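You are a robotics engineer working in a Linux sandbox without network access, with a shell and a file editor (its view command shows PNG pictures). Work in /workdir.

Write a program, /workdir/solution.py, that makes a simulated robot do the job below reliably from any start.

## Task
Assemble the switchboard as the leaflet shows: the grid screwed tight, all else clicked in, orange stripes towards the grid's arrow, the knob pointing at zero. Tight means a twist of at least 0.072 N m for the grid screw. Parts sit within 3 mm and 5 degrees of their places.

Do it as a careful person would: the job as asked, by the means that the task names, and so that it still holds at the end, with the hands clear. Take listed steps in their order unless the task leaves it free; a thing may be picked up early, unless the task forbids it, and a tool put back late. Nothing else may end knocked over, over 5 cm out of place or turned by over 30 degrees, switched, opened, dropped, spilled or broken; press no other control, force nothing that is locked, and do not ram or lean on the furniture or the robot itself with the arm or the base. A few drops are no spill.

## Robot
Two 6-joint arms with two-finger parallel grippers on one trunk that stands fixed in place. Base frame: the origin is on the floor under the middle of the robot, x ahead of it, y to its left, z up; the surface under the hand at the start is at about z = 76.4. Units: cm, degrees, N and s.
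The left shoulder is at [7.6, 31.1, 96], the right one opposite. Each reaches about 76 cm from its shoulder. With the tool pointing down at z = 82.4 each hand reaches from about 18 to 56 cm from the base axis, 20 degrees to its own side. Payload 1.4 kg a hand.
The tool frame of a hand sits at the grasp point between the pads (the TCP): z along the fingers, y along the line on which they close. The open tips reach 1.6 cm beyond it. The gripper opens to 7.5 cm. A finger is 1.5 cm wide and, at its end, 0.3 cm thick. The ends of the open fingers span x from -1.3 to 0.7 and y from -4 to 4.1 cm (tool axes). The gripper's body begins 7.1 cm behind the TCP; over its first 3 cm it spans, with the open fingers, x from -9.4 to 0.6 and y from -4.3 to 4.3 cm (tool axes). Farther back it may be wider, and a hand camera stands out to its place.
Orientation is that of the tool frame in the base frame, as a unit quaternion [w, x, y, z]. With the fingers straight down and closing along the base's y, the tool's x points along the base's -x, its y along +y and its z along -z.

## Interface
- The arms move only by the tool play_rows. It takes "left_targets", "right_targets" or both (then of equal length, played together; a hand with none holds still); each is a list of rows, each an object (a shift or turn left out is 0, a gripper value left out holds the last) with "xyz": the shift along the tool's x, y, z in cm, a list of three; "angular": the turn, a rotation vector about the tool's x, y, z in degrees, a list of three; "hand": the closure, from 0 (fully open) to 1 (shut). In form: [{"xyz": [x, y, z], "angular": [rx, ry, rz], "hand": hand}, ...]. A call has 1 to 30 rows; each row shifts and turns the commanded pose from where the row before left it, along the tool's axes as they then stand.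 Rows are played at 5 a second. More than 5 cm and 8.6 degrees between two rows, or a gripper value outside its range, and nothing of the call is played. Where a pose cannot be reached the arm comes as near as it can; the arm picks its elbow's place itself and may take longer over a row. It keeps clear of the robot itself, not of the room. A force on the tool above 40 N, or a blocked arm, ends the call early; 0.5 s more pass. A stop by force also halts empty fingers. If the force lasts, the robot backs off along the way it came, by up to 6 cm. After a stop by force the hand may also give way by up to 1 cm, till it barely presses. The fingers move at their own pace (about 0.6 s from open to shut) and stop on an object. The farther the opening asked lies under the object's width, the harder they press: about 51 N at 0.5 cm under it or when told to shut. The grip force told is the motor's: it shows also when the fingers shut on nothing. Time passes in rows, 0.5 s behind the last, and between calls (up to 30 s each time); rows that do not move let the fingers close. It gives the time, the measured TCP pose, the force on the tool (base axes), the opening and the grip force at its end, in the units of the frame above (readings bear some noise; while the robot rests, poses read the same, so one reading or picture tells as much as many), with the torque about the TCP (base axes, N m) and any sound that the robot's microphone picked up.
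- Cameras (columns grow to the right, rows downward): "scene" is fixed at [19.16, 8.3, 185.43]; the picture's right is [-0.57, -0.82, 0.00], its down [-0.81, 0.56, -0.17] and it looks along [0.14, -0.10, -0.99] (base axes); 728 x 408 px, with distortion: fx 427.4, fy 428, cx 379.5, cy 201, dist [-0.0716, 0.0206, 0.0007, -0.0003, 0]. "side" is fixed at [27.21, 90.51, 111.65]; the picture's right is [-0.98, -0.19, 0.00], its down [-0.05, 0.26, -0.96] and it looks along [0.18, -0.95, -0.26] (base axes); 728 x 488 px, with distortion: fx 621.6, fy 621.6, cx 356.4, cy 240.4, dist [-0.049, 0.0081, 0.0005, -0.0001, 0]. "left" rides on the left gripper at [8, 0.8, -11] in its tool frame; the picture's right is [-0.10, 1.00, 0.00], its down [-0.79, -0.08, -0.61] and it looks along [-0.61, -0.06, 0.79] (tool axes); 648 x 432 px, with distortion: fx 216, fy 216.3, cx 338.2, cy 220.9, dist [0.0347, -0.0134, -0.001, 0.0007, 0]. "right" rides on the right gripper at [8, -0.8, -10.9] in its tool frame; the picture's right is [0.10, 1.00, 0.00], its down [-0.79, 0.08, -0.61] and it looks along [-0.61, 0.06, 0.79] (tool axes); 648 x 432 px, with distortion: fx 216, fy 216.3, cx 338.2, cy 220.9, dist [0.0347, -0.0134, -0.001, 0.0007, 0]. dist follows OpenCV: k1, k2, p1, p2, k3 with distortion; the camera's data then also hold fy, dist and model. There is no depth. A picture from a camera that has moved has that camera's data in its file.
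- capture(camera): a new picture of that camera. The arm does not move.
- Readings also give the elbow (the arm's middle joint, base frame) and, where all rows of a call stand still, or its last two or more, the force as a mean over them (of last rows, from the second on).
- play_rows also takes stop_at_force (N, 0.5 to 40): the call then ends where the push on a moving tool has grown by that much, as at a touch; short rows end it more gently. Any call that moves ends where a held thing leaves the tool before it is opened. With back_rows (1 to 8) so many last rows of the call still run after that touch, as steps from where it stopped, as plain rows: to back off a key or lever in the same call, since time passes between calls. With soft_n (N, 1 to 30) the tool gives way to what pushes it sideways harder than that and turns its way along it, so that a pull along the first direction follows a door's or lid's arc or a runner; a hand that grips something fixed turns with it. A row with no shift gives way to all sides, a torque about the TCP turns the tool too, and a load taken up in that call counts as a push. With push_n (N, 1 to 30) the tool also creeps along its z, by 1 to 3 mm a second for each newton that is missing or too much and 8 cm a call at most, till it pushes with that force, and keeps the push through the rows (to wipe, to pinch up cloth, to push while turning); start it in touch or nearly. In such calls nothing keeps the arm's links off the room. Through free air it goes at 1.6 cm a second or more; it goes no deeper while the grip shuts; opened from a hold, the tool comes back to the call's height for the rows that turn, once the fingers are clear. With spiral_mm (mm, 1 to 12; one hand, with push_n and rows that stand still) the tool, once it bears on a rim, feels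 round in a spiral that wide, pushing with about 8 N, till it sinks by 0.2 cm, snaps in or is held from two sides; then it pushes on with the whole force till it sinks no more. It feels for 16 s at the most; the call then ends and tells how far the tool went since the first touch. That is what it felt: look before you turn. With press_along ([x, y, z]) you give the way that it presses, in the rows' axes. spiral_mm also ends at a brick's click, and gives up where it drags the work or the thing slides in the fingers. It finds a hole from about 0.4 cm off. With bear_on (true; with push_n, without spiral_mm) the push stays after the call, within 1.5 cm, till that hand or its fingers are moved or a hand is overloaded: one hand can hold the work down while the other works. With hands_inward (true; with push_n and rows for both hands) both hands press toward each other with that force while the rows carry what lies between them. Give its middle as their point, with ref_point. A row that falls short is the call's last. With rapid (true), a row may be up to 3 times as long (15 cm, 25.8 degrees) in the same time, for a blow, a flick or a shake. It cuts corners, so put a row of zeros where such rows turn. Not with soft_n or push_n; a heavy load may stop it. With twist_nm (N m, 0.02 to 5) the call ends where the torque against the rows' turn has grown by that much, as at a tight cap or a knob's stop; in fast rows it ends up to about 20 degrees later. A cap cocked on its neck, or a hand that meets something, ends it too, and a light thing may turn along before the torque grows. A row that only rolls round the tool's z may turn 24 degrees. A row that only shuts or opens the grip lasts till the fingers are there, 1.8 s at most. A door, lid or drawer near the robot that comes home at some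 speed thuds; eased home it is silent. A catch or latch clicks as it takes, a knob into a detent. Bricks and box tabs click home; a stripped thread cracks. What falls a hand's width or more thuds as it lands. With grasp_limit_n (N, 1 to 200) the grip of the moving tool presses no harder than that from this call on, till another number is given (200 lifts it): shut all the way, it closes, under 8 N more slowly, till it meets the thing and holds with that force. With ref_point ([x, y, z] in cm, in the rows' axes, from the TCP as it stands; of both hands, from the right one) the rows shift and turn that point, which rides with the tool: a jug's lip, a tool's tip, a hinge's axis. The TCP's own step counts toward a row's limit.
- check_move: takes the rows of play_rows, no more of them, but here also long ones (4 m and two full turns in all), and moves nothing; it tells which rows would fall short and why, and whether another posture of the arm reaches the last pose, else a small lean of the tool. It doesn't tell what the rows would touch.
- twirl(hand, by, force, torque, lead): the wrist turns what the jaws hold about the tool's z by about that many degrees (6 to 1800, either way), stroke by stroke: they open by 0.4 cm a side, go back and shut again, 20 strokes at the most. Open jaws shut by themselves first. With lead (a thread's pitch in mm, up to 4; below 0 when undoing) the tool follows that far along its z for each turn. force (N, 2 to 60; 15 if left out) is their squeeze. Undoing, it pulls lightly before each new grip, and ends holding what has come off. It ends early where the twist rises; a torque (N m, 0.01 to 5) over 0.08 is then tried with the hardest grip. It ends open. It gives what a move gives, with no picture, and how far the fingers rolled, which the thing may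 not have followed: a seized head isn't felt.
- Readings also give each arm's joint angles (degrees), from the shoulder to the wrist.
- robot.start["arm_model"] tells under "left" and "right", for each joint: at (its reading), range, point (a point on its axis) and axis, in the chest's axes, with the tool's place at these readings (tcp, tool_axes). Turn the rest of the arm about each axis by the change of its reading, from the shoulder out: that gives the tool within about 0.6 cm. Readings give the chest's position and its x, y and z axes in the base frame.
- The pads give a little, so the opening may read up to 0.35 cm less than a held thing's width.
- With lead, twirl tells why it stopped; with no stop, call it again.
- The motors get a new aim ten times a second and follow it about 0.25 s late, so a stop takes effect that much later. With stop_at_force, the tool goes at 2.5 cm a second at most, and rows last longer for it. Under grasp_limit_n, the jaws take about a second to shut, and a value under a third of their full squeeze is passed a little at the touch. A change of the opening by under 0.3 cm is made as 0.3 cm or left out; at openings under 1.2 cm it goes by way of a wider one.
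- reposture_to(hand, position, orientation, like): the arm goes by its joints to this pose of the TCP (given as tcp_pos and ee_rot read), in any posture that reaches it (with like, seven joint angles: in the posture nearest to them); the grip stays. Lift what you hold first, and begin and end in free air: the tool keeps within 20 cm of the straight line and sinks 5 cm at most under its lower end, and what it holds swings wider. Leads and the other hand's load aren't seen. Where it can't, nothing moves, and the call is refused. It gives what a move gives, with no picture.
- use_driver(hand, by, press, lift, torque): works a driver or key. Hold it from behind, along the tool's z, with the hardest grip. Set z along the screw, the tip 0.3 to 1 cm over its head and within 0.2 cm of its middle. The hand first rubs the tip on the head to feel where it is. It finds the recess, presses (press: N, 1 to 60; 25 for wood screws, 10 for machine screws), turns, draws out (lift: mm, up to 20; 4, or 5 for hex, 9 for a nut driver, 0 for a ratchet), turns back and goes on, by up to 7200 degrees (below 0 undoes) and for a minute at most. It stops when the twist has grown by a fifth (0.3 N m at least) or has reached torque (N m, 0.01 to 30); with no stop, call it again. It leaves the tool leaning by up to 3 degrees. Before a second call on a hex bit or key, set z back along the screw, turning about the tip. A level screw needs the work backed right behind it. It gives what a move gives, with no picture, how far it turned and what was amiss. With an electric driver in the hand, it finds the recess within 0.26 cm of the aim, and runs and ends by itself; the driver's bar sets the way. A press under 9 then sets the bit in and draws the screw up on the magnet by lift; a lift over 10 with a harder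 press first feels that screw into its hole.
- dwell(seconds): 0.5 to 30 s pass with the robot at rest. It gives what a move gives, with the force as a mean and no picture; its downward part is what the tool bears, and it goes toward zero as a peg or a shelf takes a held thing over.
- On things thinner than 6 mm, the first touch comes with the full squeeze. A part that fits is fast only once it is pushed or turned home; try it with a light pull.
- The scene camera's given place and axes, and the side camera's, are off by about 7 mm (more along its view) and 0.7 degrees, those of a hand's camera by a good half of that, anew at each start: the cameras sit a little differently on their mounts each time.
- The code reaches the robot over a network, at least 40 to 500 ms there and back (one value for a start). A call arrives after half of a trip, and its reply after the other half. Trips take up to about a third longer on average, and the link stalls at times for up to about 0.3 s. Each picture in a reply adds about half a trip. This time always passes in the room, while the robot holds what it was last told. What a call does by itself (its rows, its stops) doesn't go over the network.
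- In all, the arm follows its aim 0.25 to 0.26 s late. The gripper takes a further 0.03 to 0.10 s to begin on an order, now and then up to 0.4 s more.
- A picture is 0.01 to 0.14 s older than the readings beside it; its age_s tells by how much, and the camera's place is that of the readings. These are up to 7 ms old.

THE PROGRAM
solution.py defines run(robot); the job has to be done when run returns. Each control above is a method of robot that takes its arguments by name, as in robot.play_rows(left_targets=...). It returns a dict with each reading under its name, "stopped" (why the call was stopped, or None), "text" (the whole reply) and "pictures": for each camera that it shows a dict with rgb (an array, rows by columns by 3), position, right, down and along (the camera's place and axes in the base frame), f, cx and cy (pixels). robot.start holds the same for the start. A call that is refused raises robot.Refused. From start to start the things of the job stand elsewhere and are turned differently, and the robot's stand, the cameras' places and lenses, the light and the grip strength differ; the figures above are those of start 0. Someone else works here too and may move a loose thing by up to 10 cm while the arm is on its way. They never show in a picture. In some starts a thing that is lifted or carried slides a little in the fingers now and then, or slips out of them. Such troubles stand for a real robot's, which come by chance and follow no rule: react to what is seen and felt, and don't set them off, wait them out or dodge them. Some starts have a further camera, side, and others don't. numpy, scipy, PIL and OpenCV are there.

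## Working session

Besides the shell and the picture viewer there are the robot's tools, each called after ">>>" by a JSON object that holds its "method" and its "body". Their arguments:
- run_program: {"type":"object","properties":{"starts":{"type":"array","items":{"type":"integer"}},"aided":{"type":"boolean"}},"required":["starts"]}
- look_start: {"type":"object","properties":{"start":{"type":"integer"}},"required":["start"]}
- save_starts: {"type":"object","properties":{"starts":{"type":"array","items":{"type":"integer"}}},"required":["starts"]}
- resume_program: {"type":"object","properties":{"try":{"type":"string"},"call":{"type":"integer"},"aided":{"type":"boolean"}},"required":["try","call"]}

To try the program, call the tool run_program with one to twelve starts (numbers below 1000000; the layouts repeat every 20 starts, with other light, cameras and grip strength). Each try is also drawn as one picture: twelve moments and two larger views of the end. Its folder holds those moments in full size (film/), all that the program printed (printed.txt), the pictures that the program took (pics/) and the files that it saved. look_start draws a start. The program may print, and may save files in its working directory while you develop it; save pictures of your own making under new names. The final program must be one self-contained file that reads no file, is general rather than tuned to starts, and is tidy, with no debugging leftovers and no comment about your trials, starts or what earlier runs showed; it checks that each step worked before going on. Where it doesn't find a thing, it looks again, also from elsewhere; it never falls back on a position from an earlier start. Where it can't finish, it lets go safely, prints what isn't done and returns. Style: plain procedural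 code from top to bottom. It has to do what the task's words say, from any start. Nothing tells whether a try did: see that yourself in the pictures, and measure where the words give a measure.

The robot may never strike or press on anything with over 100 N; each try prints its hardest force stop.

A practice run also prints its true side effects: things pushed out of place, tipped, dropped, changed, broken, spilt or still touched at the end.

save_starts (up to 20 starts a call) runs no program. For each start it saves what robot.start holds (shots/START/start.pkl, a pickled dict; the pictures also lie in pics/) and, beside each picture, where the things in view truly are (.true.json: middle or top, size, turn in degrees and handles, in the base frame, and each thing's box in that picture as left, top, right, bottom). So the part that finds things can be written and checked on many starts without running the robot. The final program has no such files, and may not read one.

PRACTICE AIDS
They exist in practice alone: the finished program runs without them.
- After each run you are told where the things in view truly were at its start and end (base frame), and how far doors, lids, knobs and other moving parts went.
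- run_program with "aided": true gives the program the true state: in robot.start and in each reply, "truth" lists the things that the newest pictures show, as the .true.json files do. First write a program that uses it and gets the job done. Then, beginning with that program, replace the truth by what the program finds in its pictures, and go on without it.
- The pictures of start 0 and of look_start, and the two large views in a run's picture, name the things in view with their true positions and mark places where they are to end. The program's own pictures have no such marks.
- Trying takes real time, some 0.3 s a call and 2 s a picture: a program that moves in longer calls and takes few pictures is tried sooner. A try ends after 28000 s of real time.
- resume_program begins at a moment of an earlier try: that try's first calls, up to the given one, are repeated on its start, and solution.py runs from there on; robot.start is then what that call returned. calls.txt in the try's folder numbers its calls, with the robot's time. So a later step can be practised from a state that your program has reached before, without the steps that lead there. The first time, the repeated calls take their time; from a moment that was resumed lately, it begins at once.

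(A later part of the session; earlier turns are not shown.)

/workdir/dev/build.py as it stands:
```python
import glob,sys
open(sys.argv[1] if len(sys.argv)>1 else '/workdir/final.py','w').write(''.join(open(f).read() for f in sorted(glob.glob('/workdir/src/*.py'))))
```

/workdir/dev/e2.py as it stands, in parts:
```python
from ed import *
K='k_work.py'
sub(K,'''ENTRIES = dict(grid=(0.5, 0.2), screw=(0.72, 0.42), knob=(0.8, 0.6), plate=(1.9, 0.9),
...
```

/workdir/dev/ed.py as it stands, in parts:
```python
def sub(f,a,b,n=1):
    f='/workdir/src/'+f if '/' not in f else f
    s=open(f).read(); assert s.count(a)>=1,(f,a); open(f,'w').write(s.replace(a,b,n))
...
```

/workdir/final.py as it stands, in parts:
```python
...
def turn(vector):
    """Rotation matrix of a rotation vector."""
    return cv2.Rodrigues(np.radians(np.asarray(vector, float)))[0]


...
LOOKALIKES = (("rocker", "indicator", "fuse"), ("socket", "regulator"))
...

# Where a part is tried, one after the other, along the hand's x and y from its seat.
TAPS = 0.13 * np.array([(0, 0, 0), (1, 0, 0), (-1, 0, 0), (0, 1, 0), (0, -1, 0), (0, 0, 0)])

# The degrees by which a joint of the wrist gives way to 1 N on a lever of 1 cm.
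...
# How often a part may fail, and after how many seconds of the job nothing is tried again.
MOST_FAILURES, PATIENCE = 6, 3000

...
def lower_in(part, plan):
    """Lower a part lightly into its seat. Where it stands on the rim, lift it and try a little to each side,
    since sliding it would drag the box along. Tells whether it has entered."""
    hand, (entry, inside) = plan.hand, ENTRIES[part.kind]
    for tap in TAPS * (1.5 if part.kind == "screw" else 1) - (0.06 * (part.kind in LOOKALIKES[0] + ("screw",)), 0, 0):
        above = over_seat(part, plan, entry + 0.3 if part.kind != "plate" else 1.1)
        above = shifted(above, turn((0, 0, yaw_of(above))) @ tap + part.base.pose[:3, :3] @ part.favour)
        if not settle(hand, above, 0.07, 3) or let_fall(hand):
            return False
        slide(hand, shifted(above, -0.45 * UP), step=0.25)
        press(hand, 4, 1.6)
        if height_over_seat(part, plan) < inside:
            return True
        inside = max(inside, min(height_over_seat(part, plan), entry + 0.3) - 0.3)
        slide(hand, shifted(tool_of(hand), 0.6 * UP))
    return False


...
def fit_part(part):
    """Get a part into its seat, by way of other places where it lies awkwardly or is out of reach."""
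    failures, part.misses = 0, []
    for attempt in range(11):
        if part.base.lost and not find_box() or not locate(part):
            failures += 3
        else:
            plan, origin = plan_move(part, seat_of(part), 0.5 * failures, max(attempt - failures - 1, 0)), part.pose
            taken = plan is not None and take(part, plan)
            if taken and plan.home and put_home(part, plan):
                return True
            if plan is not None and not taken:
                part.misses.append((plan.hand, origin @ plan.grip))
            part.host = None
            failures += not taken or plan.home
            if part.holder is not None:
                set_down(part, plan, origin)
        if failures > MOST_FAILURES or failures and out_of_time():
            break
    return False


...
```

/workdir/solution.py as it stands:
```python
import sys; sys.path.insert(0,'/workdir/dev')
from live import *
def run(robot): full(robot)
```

```bash
cd /workdir; W=190 L=70 ./sec 053 62 plate; echo; W=190 L=45 ./sec 053 60 plate; grep -n "TRUE" dev/live.py
```

```text
c785 FIT plate
c789 inspect True plate[58.9, -37.2, 78.9] yaw 1 tilt 0 TRUE d[0.06 0. -0.06] yaw 1 tilt 0
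c789 plan right HOME cost 1.7 tilt 0 hold 0 w1.4 open 3.0 pad [0.4 1.22] lean 0 away [-1.96 -0.38 2.]
c799 take True w 1.52 g 57.3 slip [-0.19 0. -0.14 0.05 0.09 -0.34] TRUE d[0.09 0.3 -0.13] yaw 1 tilt 0
c809 . p193 r box:65/0.4 pla:329/0.6 
c809 line_up True off [0.07 0. 2.32 0.1 -0.13 -0.11] TRUE d[0.09 0.03 -0.05] yaw 1 tilt 0
c814 press 4 lev [2. 3. -0.] drift 0.03 bend 0.2 F 3 h 0.70
c820 press 4 lev [2. 3. -0.] drift 0.04 bend 0.3 F 3 h 0.71
c825 press 4 lev [2. 3. -0.] drift 0.01 bend 0.2 F 3 h 0.70
c831 press 4 lev [2. 3. -0.] drift 0.06 bend 0.2 F 4 h 0.74
c837 press 4 lev [2. 3. -0.] drift 0.04 bend 0.1 F 3 h 0.73
c842 press 4 lev [2. 3. -0.] drift 0.02 bend 0.2 F 4 h 0.74
c851 line_up True off [-0.01 -0.09 2.3 -0.02 0.05 -0.04] TRUE d[0.05 0.01 -0.04] yaw 1 tilt 0
c855 press 4 lev [2. 3. -0.] drift 0.09 bend 0.0 F 4 h 0.72
c861 press 4 lev [2. 3. -0.] drift 0.05 bend 0.2 F 3 h 0.73
c866 press 4 lev [2. 3. -0.] drift 0.01 bend 0.3 F 3 h 0.70
c871 press 4 lev [2. 3. -0.] drift 0.02 bend 0.2 F 4 h 0.71
c877 press 4 lev [2. 3. -0.] drift 0.07 bend 0.3 F 3 h 0.70
c883 press 4 lev [2. 3. -0.] drift 0.05 bend 0.2 F 4 h 0.72
c893 . p199 r pla:333/0.5 
c895 . p200 r box:65/0.4 pla:307/0.7 
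c895 line_up True off [-0.07 0.02 2.24 -0.11 -0.01 0.17] TRUE d[0.01 -0.01 -0.08] yaw 2 tilt 0
c899 press 4 lev [2. 3. -0.] drift 0.03 bend 0.1 F 3 h 0.69
c905 press 4 lev [2. 3. -0.] drift 0.03 bend 0.2 F 3 h 0.68
c911 press 4 lev [2. 3. -0.] drift 0.02 bend 0.1 F 4 h 0.75
c917 press 4 lev [2. 3. -0.] drift 0.08 bend 0.1 F 4 h 0.68
c923 press 4 lev [2. 3. -0.] drift 0.13 bend 0.0 F 3 h 0.68
c929 press 4 lev [2. 3. -0.] drift 0.07 bend 0.2 F 4 h 0.69
c931 put_home False off [0.09 0.02 2.76 0.08 -0.1 0.2] TRUE d[0.05 0.11 -0.1] yaw 2 tilt 0
c937 set_down plate[44.6, -31.5, 78.6] yaw 1 tilt 0
c941 inspect True plate[44.6, -31.4, 78.9] yaw 1 tilt 0 TRUE d[0.14 0.04 -0.07] yaw 1 tilt 0
c941 plan right HOME cost 1.3 tilt 12 hold 12 w1.4 open 3.0 pad [0.4 1.22] lean 0 away [0. 0. 3.5]
c943 . p204 r reg:43/0.4 MISSED regulator 
c949 take True w 1.49 g 56.7 slip [0.04 0.01 0.02 -0.13 0.14 -0.04] TRUE d[0.07 0. -0.03] yaw 1 tilt 0
c958 line_up True off [0.07 -0. 2.34 -0.12 -0.2 0.24] TRUE d[0.08 -0.04 -0.08] yaw 2 tilt 0
c961 press 4 lev [-1. -0. -0.] drift 0.02 bend 0.0 F 3 h 0.69
c967 press 4 lev [-1. 0. -0.] drift 0.03 bend 0.2 F 3 h 0.71
c973 press 4 lev [-1. -0. -0.] drift 0.05 bend 0.1 F 4 h 0.74
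c979 press 4 lev [-1. -0. -0.] drift 0.04 bend 0.1 F 4 h 0.71
c983 press 4 lev [-1. 0. -0.] drift 0.06 bend 0.0 F 3 h 0.69
c988 press 4 lev [-1. 0. -0.] drift 0.02 bend 0.4 F 4 h 0.70
c998 line_up True off [0.07 -0.04 2.24 0.05 0.02 0.11] TRUE d[0.09 0. -0.07] yaw 2 tilt 0
c1003 press 4 lev [-1. -0. -0.] drift 0.05 bend 0.1 F 4 h 0.76
c1008 press 4 lev [-1. -0. -0.] drift 0.08 bend 0.2 F 3 h 0.74
c1012 press 4 lev [-1. -0. -0.] drift 0.05 bend 0.3 F 3 h 0.71
c1018 press 4 lev [-1. -0. -0.] drift 0.04 bend 0.0 F 4 h 0.76
c1024 press 4 lev [-1. -0. -0.] drift 0.01 bend 0.1 F 4 h 0.75
c1030 press 4 lev [-1. -0. -0.] drift 0.02 bend 0.0 F 4 h 0.74
c1038 . p214 r box:67/0.4 pla:316/0.6 
c1041 . p215 r pla:344/0.7 ind:72/0.4 
c1043 line_up True off [-0.01 0.06 2.27 0.03 -0.04 -0.01] TRUE d[0.07 0.02 -0.] yaw 2 tilt 0
c1047 press 4 lev [-1. -0. -0.] drift 0.10 bend 0.1 F 4 h 0.67
c1051 press 4 lev [-1. -0. -0.] drift 0.05 bend 0.2 F 4 h 0.67
c1057 press 4 lev [-1. -0. -0.] drift 0.02 bend 0.1 F 3 h 0.67
c1063 press 4 lev [-1. -0. 0.] drift 0.03 bend 0.2 F 4 h 0.62
c1069 press 4 lev [-1. -0. -0.] drift 0.04 bend 0.1 F 4 h 0.67
c1075 press 4 lev [-1. -0. -0.] drift 0.02 bend 0.0 F 3 h 0.65
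c1077 put_home False off [0.05 0.06 2.62 -0.05 0.15 -0.23] TRUE d[0.1 0.02 -0.06] yaw 2 tilt 1
c1083 set_down plate[44.6, -31.5, 78.6] yaw 1 tilt 0
c1087 inspect True plate[44.7, -31.4, 78.9] yaw 2 tilt 0 TRUE d[0.05 -0. -0.11] yaw 2 tilt 0
c1087 plan right HOME cost 1.7 tilt 0 hold 0 w1.4 open 3.0 pad [0.4 1.22] lean 0 away [0. 0. 3.5]
c1097 take True w 1.52 g 57.3 slip [0.12 0. -0.04 -0.02 -0. -0.11] TRUE d[0.11 0.01 -0.1] yaw 2 tilt 0
c1106 line_up True off [0.11 -0.01 2.35 0.07 -0.1 0.06] TRUE d[0.04 -0.02 -0.08] yaw 2 tilt 0
c1109 press 4 lev [2. 3. -0.] drift 0.07 bend 0.1 F 4 h 0.73
c1115 press 4 lev [2. 3. -0.] drift 0.02 bend 0.0 F 3 h 0.78
c1119 press 4 lev [2. 3. -0.] drift 0.09 bend 0.2 F 3 h 0.72
c1125 press 4 lev [2. 3. -0.] drift 0.06 bend 0.2 F 4 h 0.73
c1130 press 4 lev [2. 3. -0.] drift 0.11 bend 0.3 F 4 h 0.69
c1134 press 4 lev [2. 3. -0.] drift 0.05 bend 0.1 F 3 h 0.71
c1145 line_up True off [0.04 0.05 2.35 0.02 0.08 0.14] TRUE d[0.1 -0.08 -0.08] yaw 2 tilt 0

c808 FIT plate
c812 inspect True plate[58.5, -17.9, 78.8] yaw 1 tilt 0 TRUE d[-0.08 -0.09 -0.11] yaw 0 tilt 0
c812 plan right stage cost 8.0 tilt 30 hold 30 w1.4 open 3.0 pad [-0.6 0.98] lean 0 away [0. -1.75 3.03] rest [44.61 -13.5 77.29] 0
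c821 take True w 1.53 g 50.9 slip [-0.04 -0.01 0.12 -0.04 -0.04 0.01] TRUE d[-0.72 -0.08 -0.11] yaw -1 tilt 0
c827 set_down plate[44.6, -13.5, 78.6] yaw 4 tilt 0
c831 inspect True plate[44.6, -13.5, 78.8] yaw 4 tilt 0 TRUE d[-0.04 0.03 -0.09] yaw 4 tilt 0
c831 plan right HOME cost 2.9 tilt 24 hold 24 w1.4 open 3.0 pad [0.15 1.35] lean 0 away [0. 0. 3.5]
c833 . p182 r reg:72/0.4 
c835 . p183 r reg:64/0.3 MISSED regulator 
c840 take True w 1.5 g 50.9 slip [-0.04 -0. -0.05 0. 0.02 0.1] TRUE d[-0. 0.27 -0.04] yaw 4 tilt 0
c850 line_up True off [0.1 -0.1 2.25 -0.18 -0.05 -0.12] TRUE d[0.02 0.15 0.01] yaw 4 tilt 0
c855 press 4 lev [-4. -2. -0.] drift 0.04 bend 0.1 F 3 h 0.68
c861 press 4 lev [-4. -2. -0.] drift 0.02 bend 0.1 F 4 h 0.68
c867 press 4 lev [-4. -2. -0.] drift 0.07 bend 0.3 F 4 h 0.74
c873 press 4 lev [-4. -2. -0.] drift 0.02 bend 0.2 F 4 h 0.75
c879 press 4 lev [-4. -2. -0.] drift 0.02 bend 0.2 F 4 h 0.72
c883 press 4 lev [-4. -2. -0.] drift 0.01 bend 0.2 F 4 h 0.67
c890 . p190 r box:234/0.4 pla:311/0.8 
c891 . p191 r box:235/0.4 pla:310/0.8 
c891 line_up True off [-0.08 0. 2.25 -0.33 0.14 0.22] TRUE d[-0.01 0.14 0.01] yaw 4 tilt 0
c896 press 4 lev [-4. -3. -0.] drift 0.05 bend 0.2 F 4 h 0.74
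c902 press 4 lev [-4. -3. -0.] drift 0.01 bend 0.0 F 4 h 0.67
c908 press 4 lev [-4. -3. -0.] drift 0.08 bend 0.2 F 4 h 0.69
c914 press 4 lev [-4. -3. -0.] drift 0.03 bend 0.2 F 4 h 0.67
c920 press 4 lev [-4. -3. -0.] drift 0.05 bend 0.3 F 4 h 0.68
c924 press 4 lev [-4. -3. -0.] drift 0.01 bend 0.2 F 4 h 0.70
c932 . p193 r box:227/0.4 pla:276/0.7 MISSED box 
c935 . p194 r box:236/0.4 pla:325/0.7 
c935 line_up True off [0.03 0.02 2.25 -0.02 -0.19 0.09] TRUE d[-0.01 0.12 0.01] yaw 4 tilt 1
c940 press 4 lev [-4. -3. -0.] drift 0.03 bend 0.1 F 4 h 0.73
c946 press 4 lev [-4. -3. -0.] drift 0.04 bend 0.2 F 3 h 0.68
c950 press 4 lev [-4. -3. -0.] drift 0.07 bend 0.0 F 4 h 0.72
c954 press 4 lev [-4. -3. -0.] drift 0.09 bend 0.4 F 4 h 0.67
c959 press 4 lev [-4. -3. -0.] drift 0.04 bend 0.0 F 3 h 0.68
c965 press 4 lev [-4. -3. -0.] drift 0.02 bend 0.2 F 4 h 0.72
c967 put_home False off [0.09 -0.04 2.52 -0.12 -0.02 -0.49] TRUE d[0.03 0.08 -0.06] yaw 3 tilt 0
c973 set_down plate[44.6, -13.5, 78.6] yaw 4 tilt 0
c977 . p197 r gri:184/0.3 MISSED grid 
c977 inspect True plate[44.6, -13.3, 78.8] yaw 5 tilt 0 TRUE d[-0.05 0.02 -0.03] yaw 4 tilt 0
c977 plan left HOME cost 3.4 tilt 18 hold 18 w1.4 open 3.0 pad [0.15 1.35] lean 0 away [-0.08 1.08 3.33]
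c987 take True w 1.51 g 51.0 slip [0.05 -0. 0.02 -0.07 0.19 -0.06] TRUE d[-0.01 0.01 -0.06] yaw 5 tilt 0
c993 . p202 l box:210/0.3 pla:244/0.6 MISSED box 
c1002 line_up True off [0.02 -0.05 2.33 -0.12 -0.01 0.16] TRUE d[-0.02 -0.07 -0.06] yaw 5 tilt 0
c1007 press 4 lev [-3. 1. 0.] drift 0.04 bend 0.0 F 4 h 0.74
c1011 press 4 lev [-3. 1. 0.] drift 0.02 bend 0.1 F 3 h 0.77
33:    return f" TRUE d{carry(M,c['centre'])-middle_of(t)} yaw {wrap(c['yaw']+90+yaw_of(M)):.0f} tilt {c['tilt']}"
```

```bash
cd /workdir; ls runs/053_start62 | head -20; tail -25 runs/053_start62/log.txt | cut -c1-220; sed -n 20,60p dev/live.py | cut -c1-200
```

```text
126screw.state
157tighten.state
268tighten.state
379rocker.state
409rocker.state
437rocker.state
469rocker.state
525fuse.state
58grid.state
592indicator.state
675socket.state
725regulator.state
759knob.state
785plate.state
97screw.state
calls.txt
film
film.png
log.txt
p006.pk
 2052 c1263     press 4 lev [-1. -0.  0.] drift 0.07 bend 0.2 F 4 h 0.75
 2059 c1269     press 4 lev [-1. -0. -0.] drift 0.04 bend 0.2 F 3 h 0.75
 2064 c1273     press 4 lev [-1.  0. -0.] drift 0.06 bend 0.0 F 4 h 0.78
 2071 c1279     press 4 lev [-1.  0. -0.] drift 0.04 bend 0.0 F 4 h 0.73
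 2075 c1283       . p241 r pla:378/0.7 
 2078 c1286       . p242 r pla:309/0.6 
 2082 c1289       . p243 r box:81/0.4 pla:304/0.7 
 2082 c1289     line_up True off [-0.01 -0.    2.2  -0.02 -0.04  0.06]  TRUE d[ 0.06 -0.05 -0.04] yaw 2 tilt 0
 2088 c1292     press 4 lev [-1. -0. -0.] drift 0.04 bend 0.0 F 4 h 0.77
 2094 c1297     press 4 lev [-1. -0. -0.] drift 0.03 bend 0.0 F 3 h 0.72
 2101 c1303     press 4 lev [-1. -0. -0.] drift 0.06 bend 0.2 F 3 h 0.72
 2108 c1309     press 4 lev [-1. -0. -0.] drift 0.03 bend 0.1 F 3 h 0.69
 2114 c1314     press 4 lev [-1. -0. -0.] drift 0.08 bend 0.1 F 4 h 0.72
 2120 c1318     press 4 lev [-1. -0. -0.] drift 0.04 bend 0.0 F 3 h 0.41
 2123 c1321       . p244 r ind:87/0.4 
 2129 c1325       press 4 lev [-1.  0. -0.] drift 0.04 bend 0.3 F 3 dz -0.73
 2137 c1329       bear CLICK calls 4 lev [-1.  0. -0.] drift 0.14 bend 0.6 F 4 dz -0.12
 2138 c1330     click_in True  TRUE d[ 0.02  0.13 -0.22] yaw 1 tilt 0
 2138 c1330   put_home True off [-0.  0.  0. -0. -0.  0.]  TRUE d[0.05 0.15 0.17] yaw 1 tilt 0
 2138 c1330 FIT plate -> True cpu 270
 2140 c1332 . p245 r  
 2140 c1332 RESULT None
 2140 c1332 AUDIT grid [0.1 0.2 0. ] yaw 0.0 tilt 0 plate [0.1 0.2 0. ] yaw 0.0 tilt 0 knob [0.13 0.17 0.05] yaw 1.0 tilt 0 rocker [0.16 0.13 0.  ] yaw 0.0 tilt 0 rocker [0.2  0.13 0.1 ] yaw 0.0 tilt 1 rocker [0.15 0.13 
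The switchboard is assembled.
 2146 c1333 END cpu 271 pics 245
            L.calls+=1; L.t=o.get('time',L.t)
            if 'truth' in o: L.truth=o['truth']
            if k=='capture': L.pics+=1; L.pic=o['pictures'][kw['camera']]
            extra=[l for l in o['text'].split('\n') if l and l!='heard: snap' and 'torque grew' not in l and not l.startswith(('time:','left_','right_','chest','left joints','right joints','stops so f
            if extra and k!='capture': out('said:',' | '.join(extra).replace('; the commanded pose is now the measured one','')[:230])
            return o
        return g
def nm(t): return t.kind if hasattr(t,'kind') else str(t)
def where(t): return f"{t.kind}{middle_of(t).round(1).tolist()} yaw {yaw_of(t.pose):.0f} tilt {angle_between(t.pose[:3,2],UP):.0f}"+(' LOST' if t.lost else '')
def truth_of(t):
    B=[b for b in truth_bodies(L.truth) if b.kind=='box']; T=[x for x in L.truth if NAMES.get(x['name'])==t.kind]
    if not B or not T or world.things[1].lost: return ''
    M=world.things[1].pose@inv(B[0].pose); c=min(T,key=lambda x:norm(carry(M,x['centre'])-middle_of(t)))
    return f" TRUE d{carry(M,c['centre'])-middle_of(t)} yaw {wrap(c['yaw']+90+yaw_of(M)):.0f} tilt {c['tilt']}"
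def audit():
    B=[x for x in L.truth if x['name']=='surface box'] or [x for x in L.truth if x['name']=='module grid']
    if not B: return out('AUDIT no box')
    G=flat(*B[0]['centre'][:2],0,B[0]['yaw']+90); r=[]; want=dict(grid=81.1,screw=80.5,rocker=81.2,indicator=81.05,fuse=81.1,socket=80.9,regulator=81.4,knob=83.15,plate=81.8)
    for t in world.things:
        T=[x for x in L.truth if NAMES.get(x['name'])==t.kind]
        if t.kind not in want: continue
        if not T: r.append(t.kind[:3]+'?'); continue
        s=(t.base.seat@t.seat if t.kind=='knob' else t.seat)[:2,3]*(t.kind!='grid'); c=min(T,key=lambda x:norm(carry(inv(G),x['centre'])[:2]-s))
        d=carry(inv(G),c['centre'])-np.r_[s,want[t.kind]]; y=0 if t.kind=='screw' else wrap(c['yaw']-B[0]['yaw'],180 if t.kind in('fuse','indicator') else 360)
        if t.kind=='screw' and norm(d)>10: r.append('scr?')
        elif norm(d)>.17 or abs(y)>2 or c['tilt']>1: r.append(f"{t.kind} {d} yaw {y} tilt {c['tilt']}")
    out('AUDIT',*r)
def save(name):
    d={k:v for k,v in world.__dict__.items() if k not in('robot','reply','view')}
    pickle.dump(dict(world=d,calls=L.calls,pics=L.pics),open(name+'.state','wb')); out('== state',name)
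def wrapf(name,before=None,after=None,nest=True):
    f=getattr(env,name)
    def g(*a,**k):
        if before: before(*a,**k)
        L.depth+=nest
        try: r=f(*a,**k)
        finally: L.depth-=nest
        if after: after(r,*a,**k)
        return r
    setattr(env,name,g)
def dump_view(v):
```

```bash
cd /workdir; for s in 60 62 63 64 65; do grep AUDIT runs/053_start$s/log.txt | cut -c1-1200; done; grep -n -A14 "def plate\|plate=" src/b_models.py | head -70
```

```text
 2102 c1089 AUDIT rocker [ 0.17 -0.07  0.  ] yaw 0.0 tilt 0 rocker [ 0.19 -0.08  0.  ] yaw 0.0 tilt 1 indicator [ 0.04 -0.09  0.05] yaw 0.0 tilt 2 fuse [ 0.09 -0.03  0.1 ] yaw 0.0 tilt 3
 2140 c1332 AUDIT grid [0.1 0.2 0. ] yaw 0.0 tilt 0 plate [0.1 0.2 0. ] yaw 0.0 tilt 0 knob [0.13 0.17 0.05] yaw 1.0 tilt 0 rocker [0.16 0.13 0.  ] yaw 0.0 tilt 0 rocker [0.2  0.13 0.1 ] yaw 0.0 tilt 1 rocker [0.15 0.13 0.  ] yaw 0.0 tilt 1 indicator [0.21 0.13 0.15] yaw 0.0 tilt 1 fuse [0.2  0.16 0.  ] yaw 0.0 tilt 0 socket [0.17 0.17 0.  ] yaw 0.0 tilt 0 regulator [0.13 0.17 0.  ] yaw 0.0 tilt 0
 2112 c1119 AUDIT rocker [0.19 0.03 0.  ] yaw 0.0 tilt 1 indicator [ 0.17  0.13 -0.05] yaw 0.0 tilt 0
 1428 c806  AUDIT rocker [-0.    0.17  0.1 ] yaw 0.0 tilt 1
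 1642 c857  AUDIT
33:def plate_shape():
34-    under, top = 1.27, 1.7
35-    pieces = [slab(1.49, 6.6, under, top, "gold"), slab(0.7, 5.95, top, 2.62, "gold")]
36-    for s in (-1, 1):
37-        pieces += [rounded_bar(8.11, s * 9.0, s * 9.72, 0.7, top, "gold"),
38-                   block(s * 7.8, s * 8.11, -9, 9, 0, top, "gold"),
39-                   block(s * 6.26, s * 7.8, -6.6, 6.6, under, top, "gold"),
40-                   block(-7.8, 7.8, s * 6.6, s * 9, under, top, "gold")]
41-    return solid(*pieces)
42-
43-
44-def module_shape(half_y, paint, *details):
45-    return solid(slab(2.05, half_y - 0.1, 0, 1.43, "slate"), slab(2.3, half_y, 1.43, 2.7, paint), *details)
46-
47-
--
68:    box=box_shape(), grid=grid_shape(), plate=plate_shape(), rocker=rocker_shape(), knob=knob_shape(),
69-    indicator=module_shape(1.24, "white", slab(1.2, 0.76, 2.7, 3.07, "red")),
70-    fuse=module_shape(1.24, "black", slab(1.52, 0.76, 2.7, 3.12, "slate")),
71-    socket=module_shape(2.55, "white", disc(1.05, 0, 0.37, 2.7, 2.71, "hole"),
72-                        *[disc(-0.88, y, 0.26, 2.7, 2.71, "hole") for y in (-0.98, 0.98)]),
73-    regulator=module_shape(2.55, "grey", disc(0, 0, 0.3, 2.7, 3.6, "grey"),
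74-                           *[block(1.68, 2.15, s * 0.7, s * 2.22, 2.7, 2.73, "orange") for s in (-1, 1)]),
75-    driver=solid(rod("yellow", (10.1, 1.2), (8.4, 1.6)), rod("black", (8.4, 1.6), (4.8, 1.6), (2.3, 1.2)),
76-                 rod("yellow", (2.3, 1.2), (0.1, 1.1)), rod("steel", (0.1, 0.26), (-8.8, 0.26)),
77-                 rod("black", (-8.8, 0.26), (-10.0, 0.26))),
78-    screw=solid(disc(0, 0, 0.4, 1.2, 1.6, "steel"), disc(0, 0, 0.17, 0, 1.2, "steel")))
79-DRIVER_WITH_BERTH = solid(*SHAPES["driver"].pieces, rod("other", (0.1, 0.55), (-10.8, 1.1), count=8))
80-
81-# The holes of the strip on the board in which the screws are packed.
82-STRIP_HOLES = np.array([(13.5, -4.8, 0), (13.5, -9.2, 0)])
```

View /workdir/runs/053_start62/film.png

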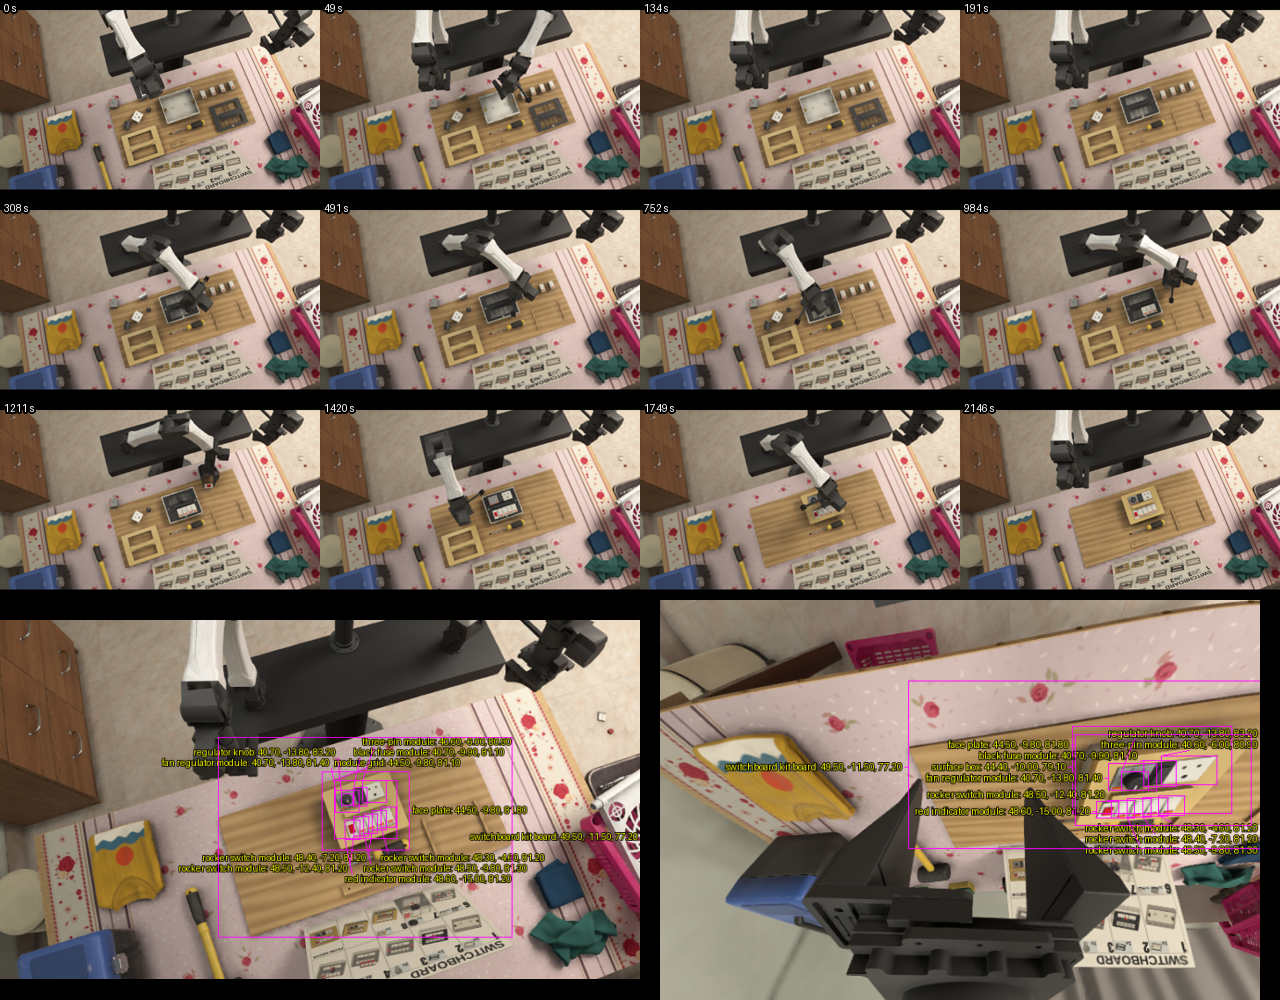

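```bash
cd /workdir; ./fn plan_move misgivings | cut -c1-170; sed -n 18,30p src/e_track.py
```

```text
def plan_move(part, seat, unease=0.0, haste=0.0, margin=0.03):
    """The best way to move the part: home if that goes well, else to a place where it lies better.

    Unease adds chance to the costs, so that what has failed is not simply done again, and haste adds to the cost
    of setting the part down. The margin that the hand keeps from other things shrinks where there is no other way."""
    grips, spins = grips_of(part.kind), np.arange(0, 360, 15 if part.kind in ROUND else 180)
    turned = poses(np.zeros(3), turns(2, spins))
    held, leant = np.array([(grip.tool, grip.lean @ grip.tool) for grip in grips]).swapaxes(0, 1)
    heights, wide_heights = relief(obstacles(part), BENCH, 60, 0.6), relief(obstacles(part), BENCH, 60, 1.0, 5)
    seats = np.array([seat_costs(hand, part, (seat @ turned)[:, None] @ leant, grips, heights) for hand in world.hands])
    seat_spin = np.indices(seats.shape)[1]
    if part.kind in EITHER_WAY:
        seat_spin[:], seats[:] = seats.argmin(1)[:, None], seats.min(1)[:, None]
    places = free_places(part, seat, heights)
    stages = {way: stages_of(part, seat, places, way) for way in {grip.way for grip in grips} if len(places)}
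    for each in stages.values():
        each.onward = onward_costs(each, grips, seats, seat, wide_heights) + 0.7 * haste
    least = STAGING_COST + min((each.onward.min() + each.cost.min() for each in stages.values()), default=np.inf)

    # A lying screw that is out of reach for a square pinch is fetched askew; the fingers turn it as they close.
    # Pinched nearly end to end it may turn either way, so it is then taken by its middle.
    askew = range(-110, 115, 5) if part.kind == "screw" and abs(part.pose[2, 2]) < 0.96 else (0,)
    random, offers = np.random.default_rng(int(100 * unease)), []
    floor = min(carry(part.pose, part.shape.corners)[:, 2].min(), BOARD_Z) - 0.9 * (part.kind != "screw")
    for (index, hand), skew in itertools.product(enumerate(world.hands), askew):
        pivot = carry(part.pose, grips[0].centre)
        inward = np.clip((abs(skew) - 45) / 25, 0, 1) * (middle_of(part) - pivot)[:2]
        frames = nudged(part.pose, np.r_[inward, 0, 0, 0, skew], pivot) @ turned
        level = np.argsort(np.abs(frames[:, 2, 1]))[:2 if skew else None]
        tools = frames[level, None] @ held
        chance = random.random((len(level), len(grips) // len(CONTACTS))).repeat(len(CONTACTS), 1)
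        picks = (ease(hand, tools, floor, heights, 1.5) + [np.inf if skew and grip.width < 0.5 else grip.cost for grip in grips]
                 + np.sqrt(abs(skew)) / 2 + 0.2 * hand.parked + unease * chance + misgivings(hand, part, tools)
                 + 4 * np.abs(tools[..., 2, 1]) + 25 * tools[..., 2, 1] ** 2 * (len(askew) > 1))
        direct = seats[index, level] + (np.inf if skew else 0)
        offers += [(picks[s, g] + min(direct[s, g], least), picks[s, g], direct[s, g], index, level[s], g, tools[s, g])
                   for s, g in np.argwhere(np.isfinite(picks))]
    best = Record(cost=np.inf)
    for bound, pick, direct, index, s, g, tool in sorted(offers, key=lambda offer: offer[0])[:4000]:
        if bound > best.cost - 0.1:
            break
        hand, grip = world.hands[index], grips[g]
        plan = Record(hand=hand, grip=inv(part.pose) @ tool, hold=inv(turned[s] @ grip.tool), width=grip.width,
                      centre=carry(turned[s], grip.centre), spin=turned[seat_spin[index, s, g]] @ grip.lean @ inv(turned[s]))
        staged = best_stage(plan, part, stages.get(grip.way), s, turned[s], wide_heights)
        plan.cost, plan.home = pick + min(direct, staged), direct <= staged
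        approach = approach_of(hand, part, tool, grip.width, margin) if plan.cost < best.cost else None
        if approach is not None:
            best, (plan.opening, plan.away) = plan, approach
    if np.isfinite(best.cost):
        return best
    return plan_move(part, seat, unease, haste, margin - 0.1) if margin > -0.15 else None

def misgivings(hand, part, tools):
    """A cost for tool poses that lie far over on the other side, or are like those from which the part was missed."""
    alike = np.zeros(tools.shape[:-2])
    for tool in (tool for other, tool in part.misses if other is hand):
        cosine = (np.einsum("...ij,ij->...", tools[..., :3, :3], tool[:3, :3]) - 1) / 2
        alike += (cosine > 0.88) & (norm(tools[..., :3, 3] - tool[:3, 3], axis=-1) < 4)
    return 0.5 * alike ** 2 + 0.15 * np.maximum(across(hand, tools[..., :3, 3]) - 27, 0)

    world.doubt = np.pad(world.doubt, (0, len(doubts)))
    world.doubt[size:, size:] = np.diag(np.square(doubts))
    return slice(size, len(world.doubt))


def add_thing(kind, frame, doubts):
    thing = Thing(kind=kind, shape=SHAPES[kind], pose=frame, slot=new_slot(doubts), holder=None, grip=None,
                  host=None, lost=False, duds=[], misses=[])
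    world.things.append(thing)
    return thing


def root_host(thing):
```

```bash
cd /workdir/dev; cat > /tmp/e.py <<'EOF'
from ed import *
sub('k_work.py','''# Where a part is tried, one after the other, along the hand's x and y from its seat.
TAPS = 0.13 * np.array([(0, 0, 0), (1, 0, 0), (-1, 0, 0), (0, 1, 0), (0, -1, 0), (0, 0, 0)])
''','''# Where a part is tried, one after the other, along the hand's x and y from its seat: a cross, which has another
# turn (degrees) and size in each round.
TAPS = np.array([(0, 0, 0), (1, 0, 0), (-1, 0, 0), (0, 1, 0), (0, -1, 0), (0, 0, 0)])
CROSSES = ((0, 0.13), (45, 0.18), (20, 0.09), (65, 0.24), (45, 0.12), (0, 0.22))
''')
sub('k_work.py','''    for tap in TAPS * (1.5 if part.kind == "screw" else 1) - (0.06 * (part.kind in LOOKALIKES[0] + ("screw",)), 0, 0):
''','''    angle, size = CROSSES[part.rounds % len(CROSSES)]
    part.rounds += 1
    taps = TAPS @ turn((0, 0, angle)).T * size * (1.5 if part.kind == "screw" else 1)
    for tap in taps - (0.06 * (part.kind in LOOKALIKES[0] + ("screw",)), 0, 0):
''')
sub('k_work.py','''    failures, part.misses = 0, []
    for attempt in range(11):''','''    failures, part.misses, part.rounds = 0, [], 0
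    for attempt in range(13):''')
sub('k_work.py','MOST_FAILURES, PATIENCE = 6, 3000','MOST_FAILURES, PATIENCE = 8, 3000')
EOF
PYTHONPATH=. python3 /tmp/e.py; python3 build.py; python3 lint.py ../final.py; cd ..; cp solution.py dev/solution_dev.py; cp final.py solution.py; cp final.py /tmp/final_A.py; head -60 solution.py; grep -n "def turn(" -A4 solution.py; grep -n "open(\|print(\|pickle\|truth" solution.py; ls dev/fake.py; head -30 dev/fake.py
```

```text
unused: []
fields never read: []
twice: set()
long lines: []
"""Assembles the switchboard in the order of its leaflet.

The parts are found in the hand cameras' pictures by their colours and outlines. Each picture also refines how far
the arms are from where their motors say. Every part is taken, turned over by way of a free place if it lies
awkwardly, lowered into its seat and pressed till it clicks. The screws are turned with the fingertips till they resist.
"""
import functools
import itertools
from types import SimpleNamespace as Record

import cv2
import numpy as np
from scipy.optimize import linear_sum_assignment
from scipy.spatial import ConvexHull
from scipy.spatial.transform import Rotation

cv2.setNumThreads(1)
inv = np.linalg.inv
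norm = np.linalg.norm
UP = np.array([0.0, 0.0, 1.0])


# ---------------------------------------------------------------- poses (cm and degrees)

def turn(vector):
    """Rotation matrix of a rotation vector."""
    return cv2.Rodrigues(np.radians(np.asarray(vector, float)))[0]


def turn_vector(matrix):
    return np.degrees(Rotation.from_matrix(matrix[:3, :3]).as_rotvec())


def pose(place=(0, 0, 0), axes=np.eye(3)):
    result = np.eye(4)
    result[:3, :3], result[:3, 3] = axes, place
    return result


def flat(x, y, z, yaw=0.0):
    return pose((x, y, z), turn((0, 0, yaw)))


def yaw_of(frame):
    return np.degrees(np.arctan2(frame[1, 0], frame[0, 0]))


def carry(frame, points):
    return np.asarray(points) @ frame[:3, :3].T + frame[:3, 3]


def shifted(frame, shift):
    return pose(frame[:3, 3] + shift, frame[:3, :3])


def nudged(frame, twist, pivot=None):
    """The frame shifted by twist[:3] and turned by twist[3:] about the pivot, both in outer axes."""
    pivot = frame[:3, 3] if pivot is None else pivot
    spin = turn(twist[3:])
    return pose(pivot + twist[:3] + spin @ (frame[:3, 3] - pivot), spin @ frame[:3, :3])
25:def turn(vector):
26-    """Rotation matrix of a rotation vector."""
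27-    return cv2.Rodrigues(np.radians(np.asarray(vector, float)))[0]
28-
29-
2678:    print("Not done: " + "; ".join(undone) if undone else "The switchboard is assembled.")
dev/fake.py
# a kinematic stand-in for the robot, for checking planning code without the simulator
from xp import *
class Fake:
    class Refused(Exception): pass
    def __init__(s,n):
        s.start=pickle.load(open(f'/workdir/shots/{n}/start.pkl','rb')); s.start['truth']=start_truth(n); s.r=dict(s.start); s.r['text']=''; s.r['stopped']=None; s.rows=0
    def play_rows(s,**kw):
        r=dict(s.r)
        for h in('left','right'):
            T=pose(r[h+'_tcp_pos'],quat(r[h+'_ee_rot']))
            for row in kw.get(h+'_targets',[]):
                assert norm(row.get('xyz',0))<=5 and norm(row.get('angular',0))<=8.6
                T=T@pose(row.get('xyz',(0,0,0)),turn(row.get('angular',(0,0,0)))); r['time']=round(r['time']+.2,1)
                if 'hand' in row: r[h+'_width']=7.5*(1-row['hand'])
            r[h+'_tcp_pos']=T[:3,3]; r[h+'_ee_rot']=np.roll(Rotation.from_matrix(T[:3,:3]).as_quat(),1)
        r['time']+=.5; s.r=r; return r
def fresh(n):
    world.hands.clear(); world.things.clear(); world.doubt=np.zeros((0,0)); meet_robot(Fake(n)); return world.hands
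```

```bash
cd /workdir; python3 -c "
import solution as s, numpy as np
print(s.TAPS @ s.turn((0,0,45)).T*0.18)
"; rm -rf __pycache__
```

```text
[[ 0.          0.          0.        ]
 [ 0.12727922  0.12727922  0.        ]
 [-0.12727922 -0.12727922  0.        ]
 [-0.12727922  0.12727922  0.        ]
 [ 0.12727922 -0.12727922  0.        ]
 [ 0.          0.          0.        ]]
```

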